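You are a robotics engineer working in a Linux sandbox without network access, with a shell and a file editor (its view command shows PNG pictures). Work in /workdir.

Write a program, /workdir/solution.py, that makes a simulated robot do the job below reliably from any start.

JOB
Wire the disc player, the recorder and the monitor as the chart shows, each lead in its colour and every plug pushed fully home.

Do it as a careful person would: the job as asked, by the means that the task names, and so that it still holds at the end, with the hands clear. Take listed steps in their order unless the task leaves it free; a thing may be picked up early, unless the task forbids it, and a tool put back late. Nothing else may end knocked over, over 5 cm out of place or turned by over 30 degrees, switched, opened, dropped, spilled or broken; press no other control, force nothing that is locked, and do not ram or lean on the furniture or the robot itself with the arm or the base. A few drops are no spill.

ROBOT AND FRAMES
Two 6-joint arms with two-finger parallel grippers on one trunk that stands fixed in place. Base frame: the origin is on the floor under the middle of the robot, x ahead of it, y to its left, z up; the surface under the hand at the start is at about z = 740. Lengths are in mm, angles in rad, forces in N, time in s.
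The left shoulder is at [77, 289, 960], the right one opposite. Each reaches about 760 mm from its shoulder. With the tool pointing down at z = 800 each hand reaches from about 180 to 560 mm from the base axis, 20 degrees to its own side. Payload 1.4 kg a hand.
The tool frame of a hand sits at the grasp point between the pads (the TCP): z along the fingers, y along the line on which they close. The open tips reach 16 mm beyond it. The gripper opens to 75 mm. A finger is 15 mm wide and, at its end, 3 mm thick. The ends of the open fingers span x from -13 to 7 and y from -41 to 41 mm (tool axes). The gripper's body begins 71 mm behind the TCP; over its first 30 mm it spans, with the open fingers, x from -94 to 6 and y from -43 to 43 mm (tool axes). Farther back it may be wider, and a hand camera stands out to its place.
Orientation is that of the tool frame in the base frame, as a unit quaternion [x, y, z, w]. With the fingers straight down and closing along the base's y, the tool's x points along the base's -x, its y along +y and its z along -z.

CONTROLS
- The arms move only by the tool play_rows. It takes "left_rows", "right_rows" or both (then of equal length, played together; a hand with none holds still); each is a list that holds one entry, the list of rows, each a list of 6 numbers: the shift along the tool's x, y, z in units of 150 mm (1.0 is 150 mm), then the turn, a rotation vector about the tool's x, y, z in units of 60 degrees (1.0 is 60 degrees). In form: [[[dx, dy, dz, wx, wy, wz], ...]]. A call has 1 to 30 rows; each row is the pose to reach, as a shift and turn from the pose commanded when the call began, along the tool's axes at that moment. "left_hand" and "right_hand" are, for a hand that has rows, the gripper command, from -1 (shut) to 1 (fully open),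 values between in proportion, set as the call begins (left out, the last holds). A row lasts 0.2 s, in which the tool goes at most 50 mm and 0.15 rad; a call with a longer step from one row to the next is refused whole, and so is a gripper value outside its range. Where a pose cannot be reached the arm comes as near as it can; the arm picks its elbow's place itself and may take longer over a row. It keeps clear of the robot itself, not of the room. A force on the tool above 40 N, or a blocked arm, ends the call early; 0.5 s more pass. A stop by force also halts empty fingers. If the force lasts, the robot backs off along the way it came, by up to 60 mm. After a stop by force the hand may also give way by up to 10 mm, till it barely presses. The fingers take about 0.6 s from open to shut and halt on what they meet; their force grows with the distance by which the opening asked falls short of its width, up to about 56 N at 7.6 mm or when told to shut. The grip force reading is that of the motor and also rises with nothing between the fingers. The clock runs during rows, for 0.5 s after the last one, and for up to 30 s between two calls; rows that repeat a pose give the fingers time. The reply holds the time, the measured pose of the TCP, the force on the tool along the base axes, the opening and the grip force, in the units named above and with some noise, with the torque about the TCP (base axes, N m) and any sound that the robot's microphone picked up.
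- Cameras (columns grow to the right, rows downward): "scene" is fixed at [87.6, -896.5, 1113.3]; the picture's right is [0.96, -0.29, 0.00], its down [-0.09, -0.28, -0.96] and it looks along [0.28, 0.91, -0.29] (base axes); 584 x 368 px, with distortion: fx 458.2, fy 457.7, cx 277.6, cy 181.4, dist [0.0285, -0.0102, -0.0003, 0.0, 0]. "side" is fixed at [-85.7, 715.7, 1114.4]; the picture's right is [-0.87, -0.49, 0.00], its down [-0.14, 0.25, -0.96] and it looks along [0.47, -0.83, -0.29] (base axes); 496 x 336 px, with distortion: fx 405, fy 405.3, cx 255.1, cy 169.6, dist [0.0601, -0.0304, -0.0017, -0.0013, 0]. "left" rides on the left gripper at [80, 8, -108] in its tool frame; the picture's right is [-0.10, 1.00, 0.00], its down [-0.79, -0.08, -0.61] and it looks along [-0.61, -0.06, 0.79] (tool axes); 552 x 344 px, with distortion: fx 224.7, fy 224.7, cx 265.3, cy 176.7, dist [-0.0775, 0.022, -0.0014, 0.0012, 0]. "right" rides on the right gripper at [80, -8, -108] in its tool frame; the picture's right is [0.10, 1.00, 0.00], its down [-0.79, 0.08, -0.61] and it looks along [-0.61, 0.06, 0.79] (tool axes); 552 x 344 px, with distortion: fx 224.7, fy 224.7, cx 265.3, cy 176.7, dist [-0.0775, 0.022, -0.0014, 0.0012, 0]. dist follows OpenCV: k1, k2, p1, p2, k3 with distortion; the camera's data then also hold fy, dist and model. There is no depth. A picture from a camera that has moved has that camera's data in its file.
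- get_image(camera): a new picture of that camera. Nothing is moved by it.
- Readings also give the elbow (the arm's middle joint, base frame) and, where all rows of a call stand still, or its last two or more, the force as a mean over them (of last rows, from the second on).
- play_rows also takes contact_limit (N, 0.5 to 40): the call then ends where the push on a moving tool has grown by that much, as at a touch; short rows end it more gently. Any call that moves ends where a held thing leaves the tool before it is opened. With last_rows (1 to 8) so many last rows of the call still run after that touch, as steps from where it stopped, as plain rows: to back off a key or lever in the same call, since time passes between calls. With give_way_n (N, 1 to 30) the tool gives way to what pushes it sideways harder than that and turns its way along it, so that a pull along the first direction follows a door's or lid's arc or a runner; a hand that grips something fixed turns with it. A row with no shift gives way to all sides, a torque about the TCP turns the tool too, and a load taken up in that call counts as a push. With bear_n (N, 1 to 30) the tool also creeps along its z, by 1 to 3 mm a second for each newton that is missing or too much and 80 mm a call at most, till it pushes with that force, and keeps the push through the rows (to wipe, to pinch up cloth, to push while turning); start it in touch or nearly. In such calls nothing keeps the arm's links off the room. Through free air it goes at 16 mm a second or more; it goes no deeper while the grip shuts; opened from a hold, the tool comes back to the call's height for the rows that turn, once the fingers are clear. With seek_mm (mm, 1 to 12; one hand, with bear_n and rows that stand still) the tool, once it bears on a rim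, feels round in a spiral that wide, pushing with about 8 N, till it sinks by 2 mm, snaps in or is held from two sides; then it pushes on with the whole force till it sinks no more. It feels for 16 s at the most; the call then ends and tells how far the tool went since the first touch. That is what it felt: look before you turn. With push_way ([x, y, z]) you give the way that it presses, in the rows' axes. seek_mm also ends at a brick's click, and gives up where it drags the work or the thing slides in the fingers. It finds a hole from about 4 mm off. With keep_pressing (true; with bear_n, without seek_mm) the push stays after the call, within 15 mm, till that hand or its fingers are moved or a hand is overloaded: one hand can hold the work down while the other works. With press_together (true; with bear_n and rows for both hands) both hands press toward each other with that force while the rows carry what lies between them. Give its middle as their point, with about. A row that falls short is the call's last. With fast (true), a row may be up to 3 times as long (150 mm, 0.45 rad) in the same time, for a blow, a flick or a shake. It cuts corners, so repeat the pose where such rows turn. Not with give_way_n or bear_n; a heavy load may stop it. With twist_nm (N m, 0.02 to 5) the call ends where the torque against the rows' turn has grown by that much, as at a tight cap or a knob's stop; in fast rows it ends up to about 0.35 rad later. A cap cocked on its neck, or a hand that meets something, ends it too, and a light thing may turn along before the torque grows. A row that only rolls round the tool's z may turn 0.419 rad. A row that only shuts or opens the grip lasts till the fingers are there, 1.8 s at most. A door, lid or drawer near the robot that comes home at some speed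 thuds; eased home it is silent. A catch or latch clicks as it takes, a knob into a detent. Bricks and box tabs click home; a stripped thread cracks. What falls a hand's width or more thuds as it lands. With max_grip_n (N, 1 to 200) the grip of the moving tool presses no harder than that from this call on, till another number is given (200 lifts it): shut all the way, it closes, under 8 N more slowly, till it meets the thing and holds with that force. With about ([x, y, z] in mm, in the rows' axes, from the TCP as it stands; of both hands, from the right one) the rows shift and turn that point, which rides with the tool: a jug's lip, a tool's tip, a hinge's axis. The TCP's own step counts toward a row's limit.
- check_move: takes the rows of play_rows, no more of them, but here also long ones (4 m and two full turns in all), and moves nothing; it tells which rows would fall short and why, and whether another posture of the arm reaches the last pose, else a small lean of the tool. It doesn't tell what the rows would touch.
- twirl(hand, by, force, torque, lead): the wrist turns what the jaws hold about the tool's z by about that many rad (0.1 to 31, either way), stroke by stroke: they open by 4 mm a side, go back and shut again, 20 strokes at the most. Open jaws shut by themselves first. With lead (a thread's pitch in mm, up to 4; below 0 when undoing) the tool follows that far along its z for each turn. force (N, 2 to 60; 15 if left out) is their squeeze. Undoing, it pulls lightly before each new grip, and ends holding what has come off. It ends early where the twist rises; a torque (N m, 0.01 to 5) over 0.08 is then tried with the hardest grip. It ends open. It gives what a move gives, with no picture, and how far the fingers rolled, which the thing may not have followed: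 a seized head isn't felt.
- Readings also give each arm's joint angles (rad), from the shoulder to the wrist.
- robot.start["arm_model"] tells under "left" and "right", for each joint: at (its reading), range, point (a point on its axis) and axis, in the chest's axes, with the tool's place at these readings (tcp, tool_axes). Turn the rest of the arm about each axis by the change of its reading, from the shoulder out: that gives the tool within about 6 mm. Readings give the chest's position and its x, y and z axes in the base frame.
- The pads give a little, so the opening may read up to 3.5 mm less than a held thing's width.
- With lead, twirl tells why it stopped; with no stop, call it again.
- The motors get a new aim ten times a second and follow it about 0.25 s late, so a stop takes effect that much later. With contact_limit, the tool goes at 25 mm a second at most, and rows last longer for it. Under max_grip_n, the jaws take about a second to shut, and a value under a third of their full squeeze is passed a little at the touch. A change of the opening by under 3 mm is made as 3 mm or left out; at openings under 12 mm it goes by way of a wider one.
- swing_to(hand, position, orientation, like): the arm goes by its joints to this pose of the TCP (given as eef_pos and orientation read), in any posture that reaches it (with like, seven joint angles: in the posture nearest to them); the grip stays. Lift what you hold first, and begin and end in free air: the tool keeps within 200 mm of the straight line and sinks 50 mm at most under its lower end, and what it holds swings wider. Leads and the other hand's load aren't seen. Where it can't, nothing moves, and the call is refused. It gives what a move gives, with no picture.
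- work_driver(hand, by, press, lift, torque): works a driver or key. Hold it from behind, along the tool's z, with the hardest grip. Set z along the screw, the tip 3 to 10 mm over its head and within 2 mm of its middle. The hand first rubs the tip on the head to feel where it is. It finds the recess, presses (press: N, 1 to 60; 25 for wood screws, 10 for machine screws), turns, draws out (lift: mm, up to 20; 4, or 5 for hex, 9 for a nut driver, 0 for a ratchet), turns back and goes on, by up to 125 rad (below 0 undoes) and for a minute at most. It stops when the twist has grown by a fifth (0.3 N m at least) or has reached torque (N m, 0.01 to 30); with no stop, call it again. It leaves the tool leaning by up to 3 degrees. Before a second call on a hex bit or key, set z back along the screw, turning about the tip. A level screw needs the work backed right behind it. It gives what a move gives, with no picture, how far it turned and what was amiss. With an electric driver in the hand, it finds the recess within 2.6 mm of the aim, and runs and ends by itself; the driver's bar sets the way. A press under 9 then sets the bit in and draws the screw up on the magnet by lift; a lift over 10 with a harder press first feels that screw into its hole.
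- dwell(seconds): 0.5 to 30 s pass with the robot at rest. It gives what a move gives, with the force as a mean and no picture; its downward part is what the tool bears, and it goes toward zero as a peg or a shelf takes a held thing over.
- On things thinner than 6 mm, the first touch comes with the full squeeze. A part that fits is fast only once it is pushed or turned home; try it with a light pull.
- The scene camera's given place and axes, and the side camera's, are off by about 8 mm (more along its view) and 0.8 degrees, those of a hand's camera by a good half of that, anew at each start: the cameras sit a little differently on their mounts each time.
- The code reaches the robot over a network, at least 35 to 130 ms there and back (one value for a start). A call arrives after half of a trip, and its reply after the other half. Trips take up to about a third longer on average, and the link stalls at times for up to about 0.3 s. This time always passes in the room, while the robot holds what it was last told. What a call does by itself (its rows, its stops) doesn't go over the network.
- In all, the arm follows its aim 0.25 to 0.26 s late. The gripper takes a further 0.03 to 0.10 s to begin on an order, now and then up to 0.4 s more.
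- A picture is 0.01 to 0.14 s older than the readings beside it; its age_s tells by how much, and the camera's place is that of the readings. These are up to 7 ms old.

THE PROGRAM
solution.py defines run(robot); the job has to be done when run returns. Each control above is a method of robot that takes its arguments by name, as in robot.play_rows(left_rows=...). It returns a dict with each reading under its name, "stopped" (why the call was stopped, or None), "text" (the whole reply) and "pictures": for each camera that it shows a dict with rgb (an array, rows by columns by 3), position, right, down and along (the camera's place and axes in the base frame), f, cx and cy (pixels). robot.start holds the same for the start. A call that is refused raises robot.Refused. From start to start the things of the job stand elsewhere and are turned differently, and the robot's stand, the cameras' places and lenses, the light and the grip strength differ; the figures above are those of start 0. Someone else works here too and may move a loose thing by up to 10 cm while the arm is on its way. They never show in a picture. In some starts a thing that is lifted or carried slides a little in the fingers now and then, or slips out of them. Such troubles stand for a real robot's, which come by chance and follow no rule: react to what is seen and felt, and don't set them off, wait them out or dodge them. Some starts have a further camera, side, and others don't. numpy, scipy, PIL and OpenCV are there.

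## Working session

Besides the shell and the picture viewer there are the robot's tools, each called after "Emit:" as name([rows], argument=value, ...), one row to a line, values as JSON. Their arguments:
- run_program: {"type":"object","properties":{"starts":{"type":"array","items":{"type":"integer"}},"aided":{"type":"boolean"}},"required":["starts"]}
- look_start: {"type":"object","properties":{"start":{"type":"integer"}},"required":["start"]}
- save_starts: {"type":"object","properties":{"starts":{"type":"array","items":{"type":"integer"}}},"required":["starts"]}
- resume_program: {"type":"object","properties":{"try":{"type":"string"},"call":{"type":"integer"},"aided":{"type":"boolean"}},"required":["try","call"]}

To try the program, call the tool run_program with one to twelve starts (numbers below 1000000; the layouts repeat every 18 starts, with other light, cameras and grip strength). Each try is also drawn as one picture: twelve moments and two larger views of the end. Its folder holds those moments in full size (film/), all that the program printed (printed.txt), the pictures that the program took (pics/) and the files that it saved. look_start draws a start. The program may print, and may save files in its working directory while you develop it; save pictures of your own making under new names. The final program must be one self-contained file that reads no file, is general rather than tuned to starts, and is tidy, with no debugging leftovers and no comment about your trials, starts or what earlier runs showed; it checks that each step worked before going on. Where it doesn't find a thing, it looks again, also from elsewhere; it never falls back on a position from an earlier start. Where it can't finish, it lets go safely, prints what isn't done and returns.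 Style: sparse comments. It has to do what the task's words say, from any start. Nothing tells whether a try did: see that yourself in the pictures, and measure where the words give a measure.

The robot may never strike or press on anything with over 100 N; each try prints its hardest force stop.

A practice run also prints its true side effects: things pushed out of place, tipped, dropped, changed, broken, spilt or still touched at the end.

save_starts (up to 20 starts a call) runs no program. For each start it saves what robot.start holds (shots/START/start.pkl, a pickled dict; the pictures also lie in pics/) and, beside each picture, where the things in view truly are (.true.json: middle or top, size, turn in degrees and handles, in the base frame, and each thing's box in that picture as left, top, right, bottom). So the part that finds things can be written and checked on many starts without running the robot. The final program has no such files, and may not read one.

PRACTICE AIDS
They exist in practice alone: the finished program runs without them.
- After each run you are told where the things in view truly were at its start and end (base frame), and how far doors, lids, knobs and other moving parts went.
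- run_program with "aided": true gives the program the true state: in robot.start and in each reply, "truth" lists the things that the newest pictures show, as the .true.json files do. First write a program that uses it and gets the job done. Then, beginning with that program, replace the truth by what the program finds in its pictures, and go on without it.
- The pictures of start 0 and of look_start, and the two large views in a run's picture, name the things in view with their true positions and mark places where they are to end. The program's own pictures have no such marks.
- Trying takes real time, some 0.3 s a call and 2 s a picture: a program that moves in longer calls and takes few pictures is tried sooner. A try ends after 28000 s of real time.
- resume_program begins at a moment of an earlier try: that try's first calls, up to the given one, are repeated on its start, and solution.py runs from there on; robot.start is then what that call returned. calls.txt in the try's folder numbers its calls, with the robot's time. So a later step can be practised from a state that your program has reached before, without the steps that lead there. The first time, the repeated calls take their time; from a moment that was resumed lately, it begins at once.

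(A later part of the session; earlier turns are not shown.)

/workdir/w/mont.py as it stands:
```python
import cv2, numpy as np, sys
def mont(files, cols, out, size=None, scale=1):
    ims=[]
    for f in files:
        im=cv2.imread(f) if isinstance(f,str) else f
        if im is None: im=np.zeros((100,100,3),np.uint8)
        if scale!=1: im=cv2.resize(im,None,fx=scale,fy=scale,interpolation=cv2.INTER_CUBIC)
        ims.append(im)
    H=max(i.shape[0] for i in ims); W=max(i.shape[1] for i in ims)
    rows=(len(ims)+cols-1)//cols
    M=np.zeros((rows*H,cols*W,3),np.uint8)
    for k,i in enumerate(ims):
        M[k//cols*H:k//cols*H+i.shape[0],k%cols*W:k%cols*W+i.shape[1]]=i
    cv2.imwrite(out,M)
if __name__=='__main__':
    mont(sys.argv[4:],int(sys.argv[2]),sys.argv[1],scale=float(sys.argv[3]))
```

View /workdir/w/a.png

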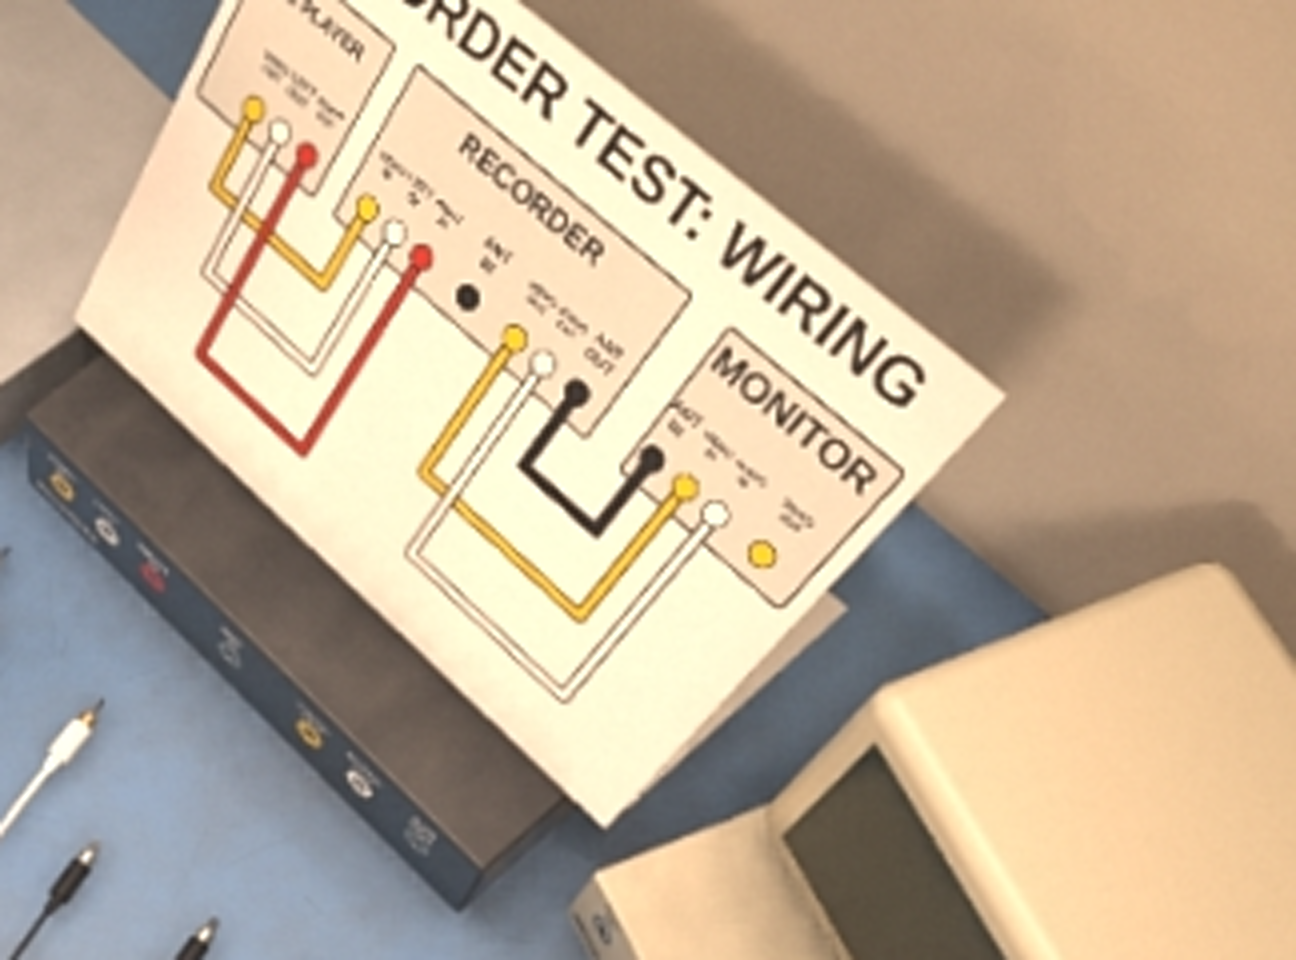

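View /workdir/w/b.png

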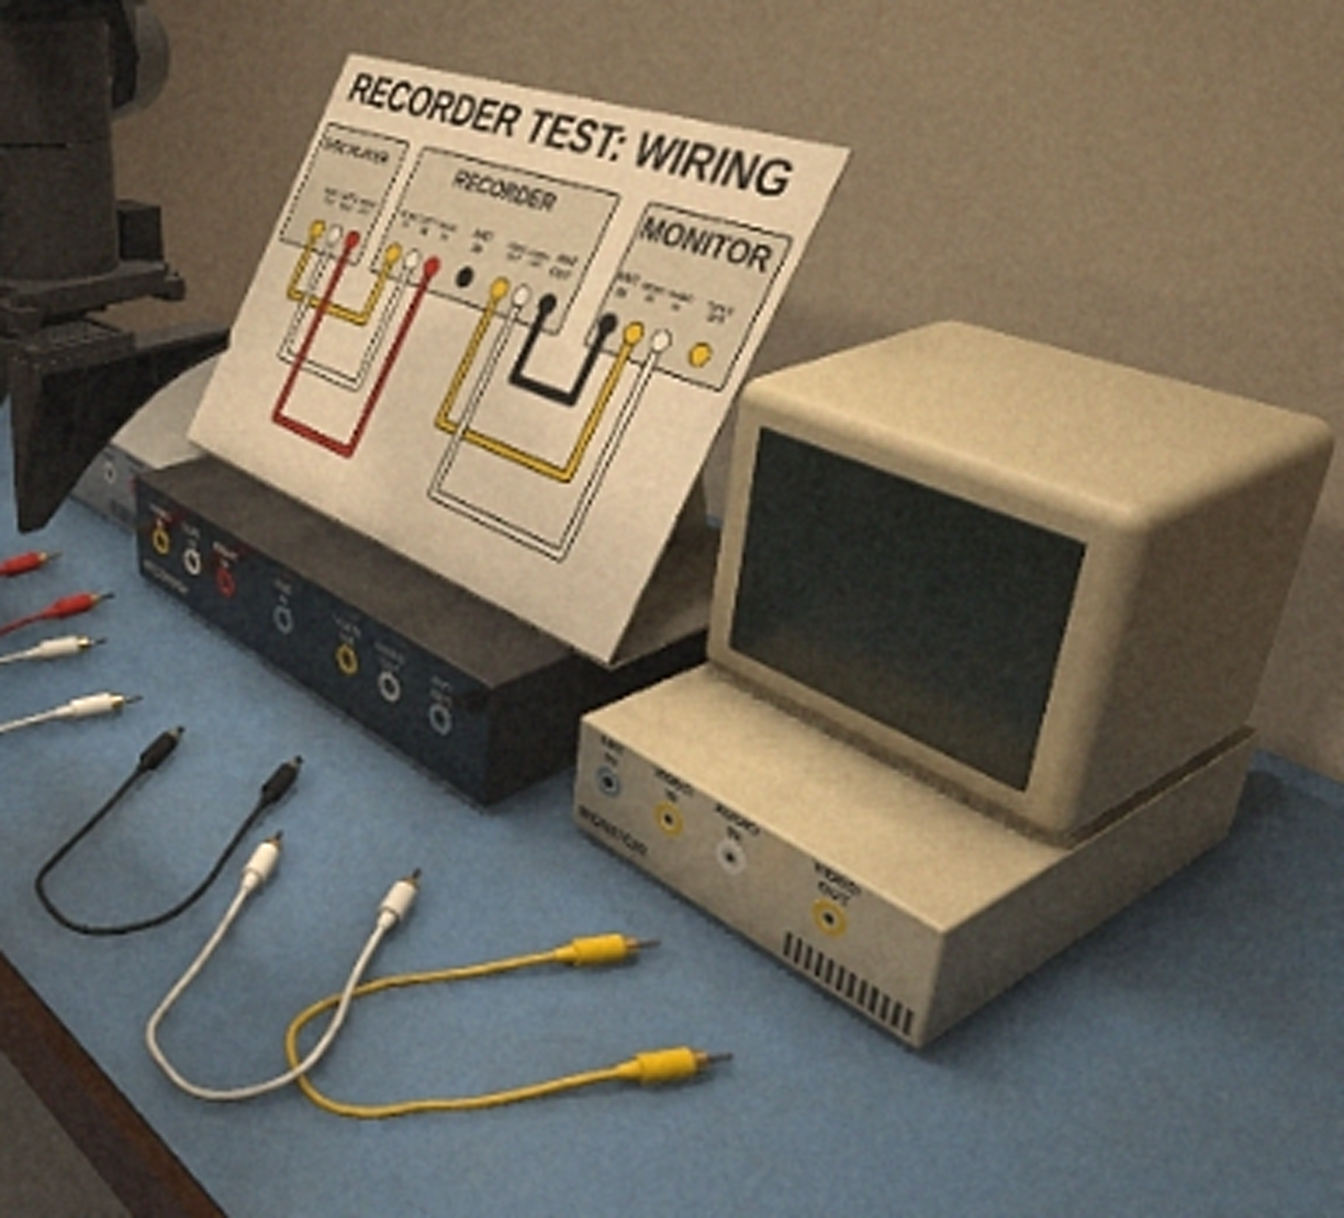

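```bash
cd /workdir; cat > solution.py <<'E'
import os, time, pickle
import numpy as np
from scipy.spatial.transform import Rotation as Rot

def pose(yaw, pitch):
    R0 = np.diag([-1., 1., -1.])
    return Rot.from_euler('z', yaw, degrees=True).as_matrix() @ Rot.from_euler('y', -pitch, degrees=True).as_matrix() @ R0

class B:
    def __init__(s, robot):
        s.r = robot; s.last = robot.start; s.log = []
    def cur(s, h):
        return np.array(s.last[h + '_eef_pos'], float), Rot.from_quat(s.last[h + '_orientation']).as_matrix()
    def move(s, h, p, R, grip=None, step=35., **kw):
        p0, R0 = s.cur(h)
        d = R0.T @ (np.array(p) - p0); w = Rot.from_matrix(R0.T @ R).as_rotvec()
        n = int(max(1, np.ceil(np.linalg.norm(d) / step), np.ceil(np.linalg.norm(w) / .12)))
        rows = [list(map(float, np.r_[d / 150, w / (np.pi / 3)] * (i + 1) / n)) for i in range(n)]
        a = {h + '_rows': [rows]}
        if grip is not None: a[h + '_hand'] = grip
        t = time.time()
        s.last = s.r.play_rows(**a, **kw)
        p1, R1 = s.cur(h)
        print('move', h, np.round(p), 'err', np.round(p1 - p, 1), np.round(np.degrees(Rot.from_matrix(R1 @ R.T).as_rotvec()), 2), s.last['stopped'], s.last[h + '_wrist_force'], s.last['time'], 'pics', list(s.last.get('pictures', {})), round(time.time() - t, 2))
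    def look(s, c):
        t = time.time()
        r = s.r.get_image(camera=c)
        print('look', c, round(time.time() - t, 2), r.get('time'), list(r.keys()) if not s.log else '')
        s.log.append((c, {k: v for k, v in s.last.items() if k != 'pictures'}, r))

def run(robot):
    print(os.getcwd(), os.listdir('.'), os.path.exists('/workdir/w'))
    b = B(robot)
    print(robot.start.keys())
    b.move('right', [300, -350, 950], pose(0, 0))
    print(b.last['text'])
    for p, y, t, g in [([330, 200, 900], 0, 0, 1), ([330, 200, 900], 0, 0, -1), ([400, 200, 830], 0, 20, -1), ([400, 200, 830], 0, 20, -.6), ([440, 220, 800], 0, 20, -.6), ([440, 80, 800], 0, 20, 1), ([440, -60, 800], 0, 20, 1), ([400, -60, 810], 0, 35, 1), ([414, 144, 790], -5, 20, 0), ([414, 144, 790], -5, 0, 0), ([300, 250, 950], 0, 0, 1)]:
        b.move('left', p, pose(y, t), g)
        b.move('left', p, pose(y, t), g)
        b.look('left')
        b.look('side') if t == 35 else None
        b.look('scene') if t == 35 else None
    for p, y, t, g in [([400, -280, 830], 0, 20, 1), ([430, -250, 800], -10, 20, 1), ([429, -151, 790], -8, 20, 0), ([300, -250, 950], 0, 0, 1)]:
        b.move('right', p, pose(y, t), g)
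        b.move('right', p, pose(y, t), g)
        b.look('right')
    pickle.dump(b.log, open('log.pkl', 'wb'))
E
```

```text
(no output)
```

Emit:
run_program(starts=[0], aided=true)

```text
start 0: the program ran to its end; ended at 39 s after 48 calls; force stops 0; side effects: none; picture: runs/002_start0/film.png
truly, at the start (base frame, mm): yellow lead middle [302.0, 311.0, 743.0]; yellow plug middle [411.0, 338.0, 746.0], turned -97.0 degrees; yellow plug middle [401.0, 259.0, 746.0], turned -97.0 degrees; white lead middle [298.0, -35.0, 744.0]; white plug middle [397.0, -16.0, 746.0], turned -108.0 degrees; white plug middle [394.0, -103.0, 746.0], turned -107.0 degrees; red lead middle [313.0, 193.0, 743.0]; red plug middle [421.0, 224.0, 746.0], turned -95.0 degrees; red plug middle [414.0, 144.0, 746.0], turned -95.0 degrees; black lead middle [336.0, -97.0, 743.0]; black plug middle [440.0, -71.0, 746.0], turned -98.0 degrees; black plug middle [429.0, -151.0, 746.0], turned -98.0 degrees; yellow lead middle [332.0, -415.0, 743.0]; yellow plug middle [437.0, -374.0, 746.0], turned -90.0 degrees; yellow plug middle [437.0, -454.0, 746.0], turned -90.0 degrees; white lead middle [283.0, -183.0, 743.0]
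truly, at the end (base frame, mm): yellow lead middle [302.0, 311.0, 743.0]; yellow plug middle [411.0, 338.0, 746.0], turned -97.0 degrees; yellow plug middle [401.0, 259.0, 746.0], turned -97.0 degrees; white lead middle [298.0, -35.0, 744.0]; white plug middle [397.0, -16.0, 746.0], turned -108.0 degrees; white plug middle [394.0, -103.0, 746.0], turned -107.0 degrees; red lead middle [313.0, 193.0, 743.0]; red plug middle [421.0, 224.0, 746.0], turned -95.0 degrees; red plug middle [414.0, 144.0, 746.0], turned -95.0 degrees; black lead middle [336.0, -97.0, 743.0]; black plug middle [440.0, -71.0, 746.0], turned -98.0 degrees; black plug middle [429.0, -151.0, 746.0], turned -98.0 degrees; yellow lead middle [332.0, -415.0, 743.0]; yellow plug middle [437.0, -374.0, 746.0], turned -90.0 degrees; yellow plug middle [437.0, -454.0, 746.0], turned -90.0 degrees; white lead middle [283.0, -183.0, 743.0]
40 220 800] err [2.6 0.3 1.9] [ 0.13 -0.28 -0.09] None [-3.9, 0.9, 1.2] 12.5 pics [] 0.61
look left 0.35 None 
move left [440  80 800] err [8.3 1.8 5.9] [-2.09 -1.79 -2.  ] None [-4.6, 3.8, 1.2] 14.2 pics [] 0.89
move left [440  80 800] err [0.9 0.5 0.9] [-0.08  0.19  0.45] None [-5.2, 2.9, 0.2] 15.1 pics [] 0.54
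look left 0.39 None 
move left [440 -60 800] err [ 5.7 -7.2 -0.2] [-1.17 -0.17  0.03] None [-5.1, 5.6, 0.9] 16.9 pics [] 0.99
move left [440 -60 800] err [-1.6  1.5 -5.1] [1.18 1.11 0.56] None [3.5, -2.3, 0.3] 17.7 pics [] 0.64
look left 0.41 None 
move left [400 -60 810] err [-12.6   8.  -14.8] [ 3.25  3.9  -0.78] None [3.0, -3.8, -0.4] 19.1 pics [] 0.73
move left [400 -60 810] err [ 1.7 -0.6  0.8] [-0.32 -1.36  0.26] None [4.0, -4.8, -0.7] 20.1 pics [] 0.53
look left 0.41 None 
look side 0.4 None 
look scene 0.41 None 
move left [414 144 790] err [ 4.7 -4.4  1.1] [-0.33 -2.36  2.98] None [4.7, -1.7, -0.9] 22.4 pics [] 1.06
move left [414 144 790] err [ 0.6 -1.5  0.1] [-0.93 -0.49 -1.09] None [1.6, -1.0, -1.8] 23.2 pics [] 0.49
look left 0.39 None 
move left [414 144 790] err [ 9.9 -2.8  6.4] [-0.74 -3.75 -1.08] None [-4.8, 1.7, 0.8] 24.6 pics [] 0.68
move left [414 144 790] err [-11.7   3.2   2.6] [ 0.58  2.84 -1.08] None [-5.6, 1.7, 0.1] 25.5 pics [] 0.54
look left 0.48 None 
move left [300 250 950] err [13.4 -4.2 -1.7] [-0.34 -0.57  1.38] None [3.9, -1.1, 3.0] 27.7 pics [] 1.11
move left [300 250 950] err [-3.4  0.6  0.2] [0.23 1.38 0.  ] None [4.2, -1.5, 1.8] 28.6 pics [] 0.48
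look left 0.43 None 
move right [ 400 -280  830] err [-7.8  0.1  8.4] [0.29 1.24 1.68] None [0.6, -0.6, 1.3] 30.4 pics [] 0.95
move right [ 400 -280  830] err [10.9 -0.1  2.6] [-0.05 -2.37 -0.36] None [1.0, -0.2, 1.6] 31.2 pics [] 0.56
look right 0.52 None 
move right [ 430 -250  800] err [-8.9 -2.7 -7.4] [-0.2   1.21  1.79] None [-4.3, -1.5, 0.0] 32.4 pics [] 0.63
move right [ 430 -250  800] err [ 6.9 -0.4  0.5] [ 0.1  -1.2  -1.73] None [-3.9, -1.8, 1.2] 33.3 pics [] 0.56
look right 0.4 None 
move right [ 429 -151  790] err [4.  2.5 3.2] [ 0.65 -0.82  0.68] None [-4.7, -2.4, 1.0] 34.7 pics [] 0.83
move right [ 429 -151  790] err [-1.6  1.  -1.2] [-0.32  0.51 -0.56] None [-5.4, -3.2, 1.5] 35.5 pics [] 0.54
look right 0.41 None 
move right [ 300 -250  950] err [  5.7   5.3 -11.8] [-1.49 -0.23 -2.41] None [-1.4, -0.2, -2.8] 37.8 pics [] 1.24
move right [ 300 -250  950] err [-6.6 -1.7  2.5] [-0.11  1.49  0.57] None [-0.5, 0.7, -2.7] 38.7 pics [] 0.74
look right 0.44 None
```

```bash
cd /workdir; ls -R runs/002_start0 | head -100; head -60 runs/002_start0/printed.txt; head runs/002_start0/calls.txt
```

```text
runs/002_start0:
calls.txt
film
film.png
log.pkl
pics
printed.txt
solution.py

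runs/002_start0/film:
00_0s.png
01_6s.png
02_6s.png
03_12s.png
04_17s.png
05_20s.png
06_20s.png
07_26s.png
08_31s.png
09_38s.png
10_38s.png
11_39s.png

runs/002_start0/pics:
000_left.json
000_left.png
000_right.json
000_right.png
000_scene.json
000_scene.png
000_side.json
000_side.png
004_left.json
004_left.png
008_left.json
008_left.png
011_left.json
011_left.png
014_left.json
014_left.png
018_left.json
018_left.png
021_left.json
021_left.png
025_left.json
025_left.png
028_left.json
028_left.png
029_side.json
029_side.png
030_scene.json
030_scene.png
033_left.json
033_left.png
037_left.json
037_left.png
040_left.json
040_left.png
044_right.json
044_right.png
047_right.json
047_right.png
050_right.json
050_right.png
054_right.json
054_right.png
/workdir/runs/002_start0 ['.link', 'solution.py', 'printed.txt', 'pics'] True
dict_keys(['stopped', 'text', 'time', 'left_eef_pos', 'left_orientation', 'left_wrist_force', 'left_moment', 'left_width', 'left_gripper_force', 'left_joint angles', 'left_elbow', 'right_eef_pos', 'right_orientation', 'right_wrist_force', 'right_moment', 'right_width', 'right_gripper_force', 'right_joint angles', 'right_elbow', 'chest position', 'chest axes', 'truth', 'pictures', 'arm_model'])
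move right [ 300 -350  950] err [-1.5  3.4 -0.9] [ 0.46  1.49 -1.83] None [4.6, -1.0, 1.4] 1.6 pics [] 0.93
time: 1.6
left_eef_pos: [315.2, 117.4, 993.5]
left_orientation: [0.0, 1.0, 0.002, 0.004]
left_wrist_force: [-0.4, 0.0, 0.3]
left_moment: [0.0, -0.02, 0.01]
left_width: 75.1
left_gripper_force: 0.1
left_joint angles: [0.552, 0.3, 0.0, 1.424, 1.412, 1.578, 0.55]
left_elbow: [143.0, 249.0, 1211.9]
right_eef_pos: [298.5, -346.6, 949.1]
right_orientation: [0.016, 1.0, 0.004, -0.013]
right_wrist_force: [4.6, -1.0, 1.4]
right_moment: [0.08, 0.06, -0.03]
right_width: 75.1
right_gripper_force: 0.1
right_joint angles: [-0.171, 0.087, 0.0, 1.862, 1.22, 1.567, -0.14]
right_elbow: [102.9, -306.9, 1223.1]
right joints allow a turn about the tool's z of: [2.269, -1.92]
chest position: [-0.1, -0.1, 960.0]
chest axes: [[1.0, 0.0, 0.0], [0.0, 1.0, 0.0], [0.0, 0.0, 1.0]]
move left [330 200 900] err [-6.6  0.6  1.6] [1.15 1.37 1.03] None [1.9, -1.3, 0.7] 3.1 pics [] 0.89
move left [330 200 900] err [ 5.1 -0.9 -1.5] [-0.46 -1.15 -0.69] None [2.9, -2.0, 1.0] 3.9 pics [] 0.51
look left 0.43 None ['stopped', 'text', 'taken', 'truth', 'pictures']
move left [330 200 900] err [ 5.4 -1.  -1.5] [-0.57 -1.15 -0.92] None [1.1, -1.0, 0.5] 4.9 pics [] 0.46
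move left [330 200 900] err [-0.6  0.1 -0.6] [-0.11  0.23 -0.23] None [1.1, -0.6, -0.2] 5.8 pics [] 0.46
look left 0.51 None 
move left [400 200 830] err [-11.   -1.2   5.8] [-0.59  2.17  0.71] None [0.4, -0.4, 2.5] 7.3 pics [] 0.8
move left [400 200 830] err [ 4.3 -1.5  2. ] [-0.25 -0.87  0.07] None [-1.0, -1.3, 1.4] 8.1 pics [] 0.53
look left 0.38 None 
move left [400 200 830] err [ 6.4 -0.2  0.5] [-0.07 -1.56 -0.25] None [0.6, -1.5, 2.2] 9.6 pics [] 0.81
move left [400 200 830] err [ 4.7 -0.1  0. ] [-0.07 -1.2  -0.25] None [0.4, 0.4, 2.3] 10.5 pics [] 0.51
look left 0.38 None 
move left [440 220 800] err [-21.3   4.4  -7.7] [1.65 3.09 1.22] None [-4.5, 1.0, -0.3] 11.6 pics [] 0.77
move left [440 220 800] err [2.6 0.3 1.9] [ 0.13 -0.28 -0.09] None [-3.9, 0.9, 1.2] 12.5 pics [] 0.61
look left 0.35 None 
move left [440  80 800] err [8.3 1.8 5.9] [-2.09 -1.79 -2.  ] None [-4.6, 3.8, 1.2] 14.2 pics [] 0.89
move left [440  80 800] err [0.9 0.5 0.9] [-0.08  0.19  0.45] None [-5.2, 2.9, 0.2] 15.1 pics [] 0.54
look left 0.39 None 
move left [440 -60 800] err [ 5.7 -7.2 -0.2] [-1.17 -0.17  0.03] None [-5.1, 5.6, 0.9] 16.9 pics [] 0.99
move left [440 -60 800] err [-1.6  1.5 -5.1] [1.18 1.11 0.56] None [3.5, -2.3, 0.3] 17.7 pics [] 0.64
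look left 0.41 None 
move left [400 -60 810] err [-12.6   8.  -14.8] [ 3.25  3.9  -0.78] None [3.0, -3.8, -0.4] 19.1 pics [] 0.73
move left [400 -60 810] err [ 1.7 -0.6  0.8] [-0.32 -1.36  0.26] None [4.0, -4.8, -0.7] 20.1 pics [] 0.53
look left 0.41 None 
look side 0.4 None 
look scene 0.41 None 
move left [414 144 790] err [ 4.7 -4.4  1.1] [-0.33 -2.36  2.98] None [4.7, -1.7, -0.9] 22.4 pics [] 1.06
move left [414 144 790] err [ 0.6 -1.5  0.1] [-0.93 -0.49 -1.09] None [1.6, -1.0, -1.8] 23.2 pics [] 0.49
look left 0.39 None 
move left [414 144 790] err [ 9.9 -2.8  6.4] [-0.74 -3.75 -1.08] None [-4.8, 1.7, 0.8] 24.6 pics [] 0.68
move left [414 144 790] err [-11.7   3.2   2.6] [ 0.58  2.84 -1.08] None [-5.6, 1.7, 0.1] 25.5 pics [] 0.54
look left 0.48 None 
move left [300 250 950] err [13.4 -4.2 -1.7] [-0.34 -0.57  1.38] None [3.9, -1.1, 3.0] 27.7 pics [] 1.11
move left [300 250 950] err [-3.4  0.6  0.2] [0.23 1.38 0.  ] None [4.2, -1.5, 1.8] 28.6 pics [] 0.48
look left 0.43 None 
move right [ 400 -280  830] err [-7.8  0.1  8.4] [0.29 1.24 1.68] None [0.6, -0.6, 1.3] 30.4 pics [] 0.95
move right [ 400 -280  830] err [10.9 -0.1  2.6] [-0.05 -2.37 -0.36] None [1.0, -0.2, 1.6] 31.2 pics [] 0.56
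1 1.6 s play_rows
2 3.1 s play_rows
3 3.9 s play_rows
4 4.0 s get_image
5 4.9 s play_rows
6 5.8 s play_rows
7 5.9 s get_image
8 7.3 s play_rows
9 8.1 s play_rows
10 8.2 s get_image
```

View /workdir/runs/002_start0/film.png

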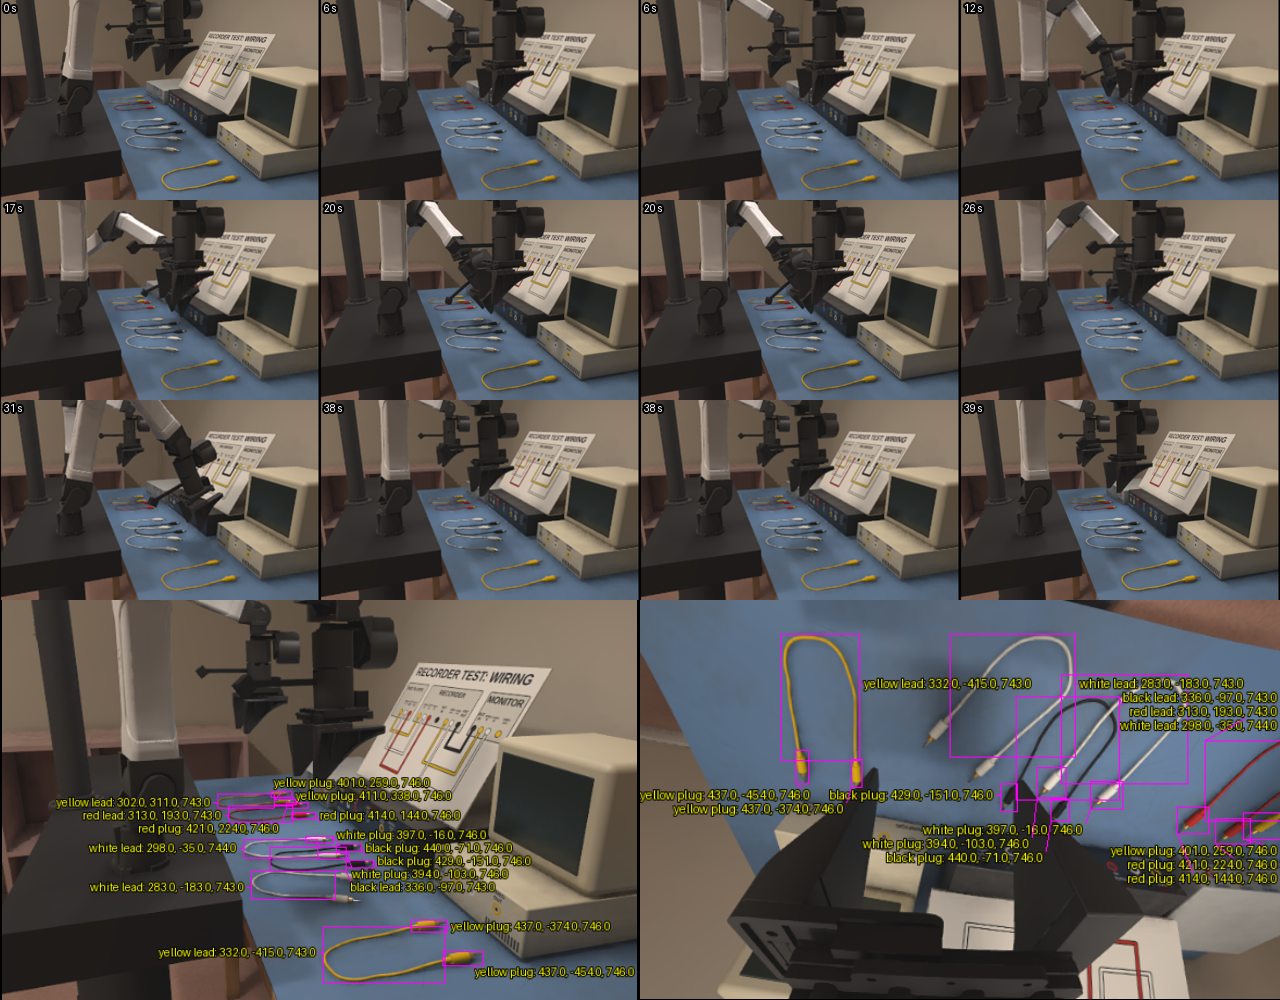

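```bash
cd /workdir; P=runs/002_start0/pics; python3 w/mont.py w/a.png 3 1 $P/0{04,08,11,14,18,21,25,28,33,37,40}_left.png $P/0{44,47,50}_right.png $P/030_scene.png;  python3 w/mont.py w/b.png 2 1.7 $P/0{18,21,28}_left.png $P/047_right.png
```

```text
(no output)
```

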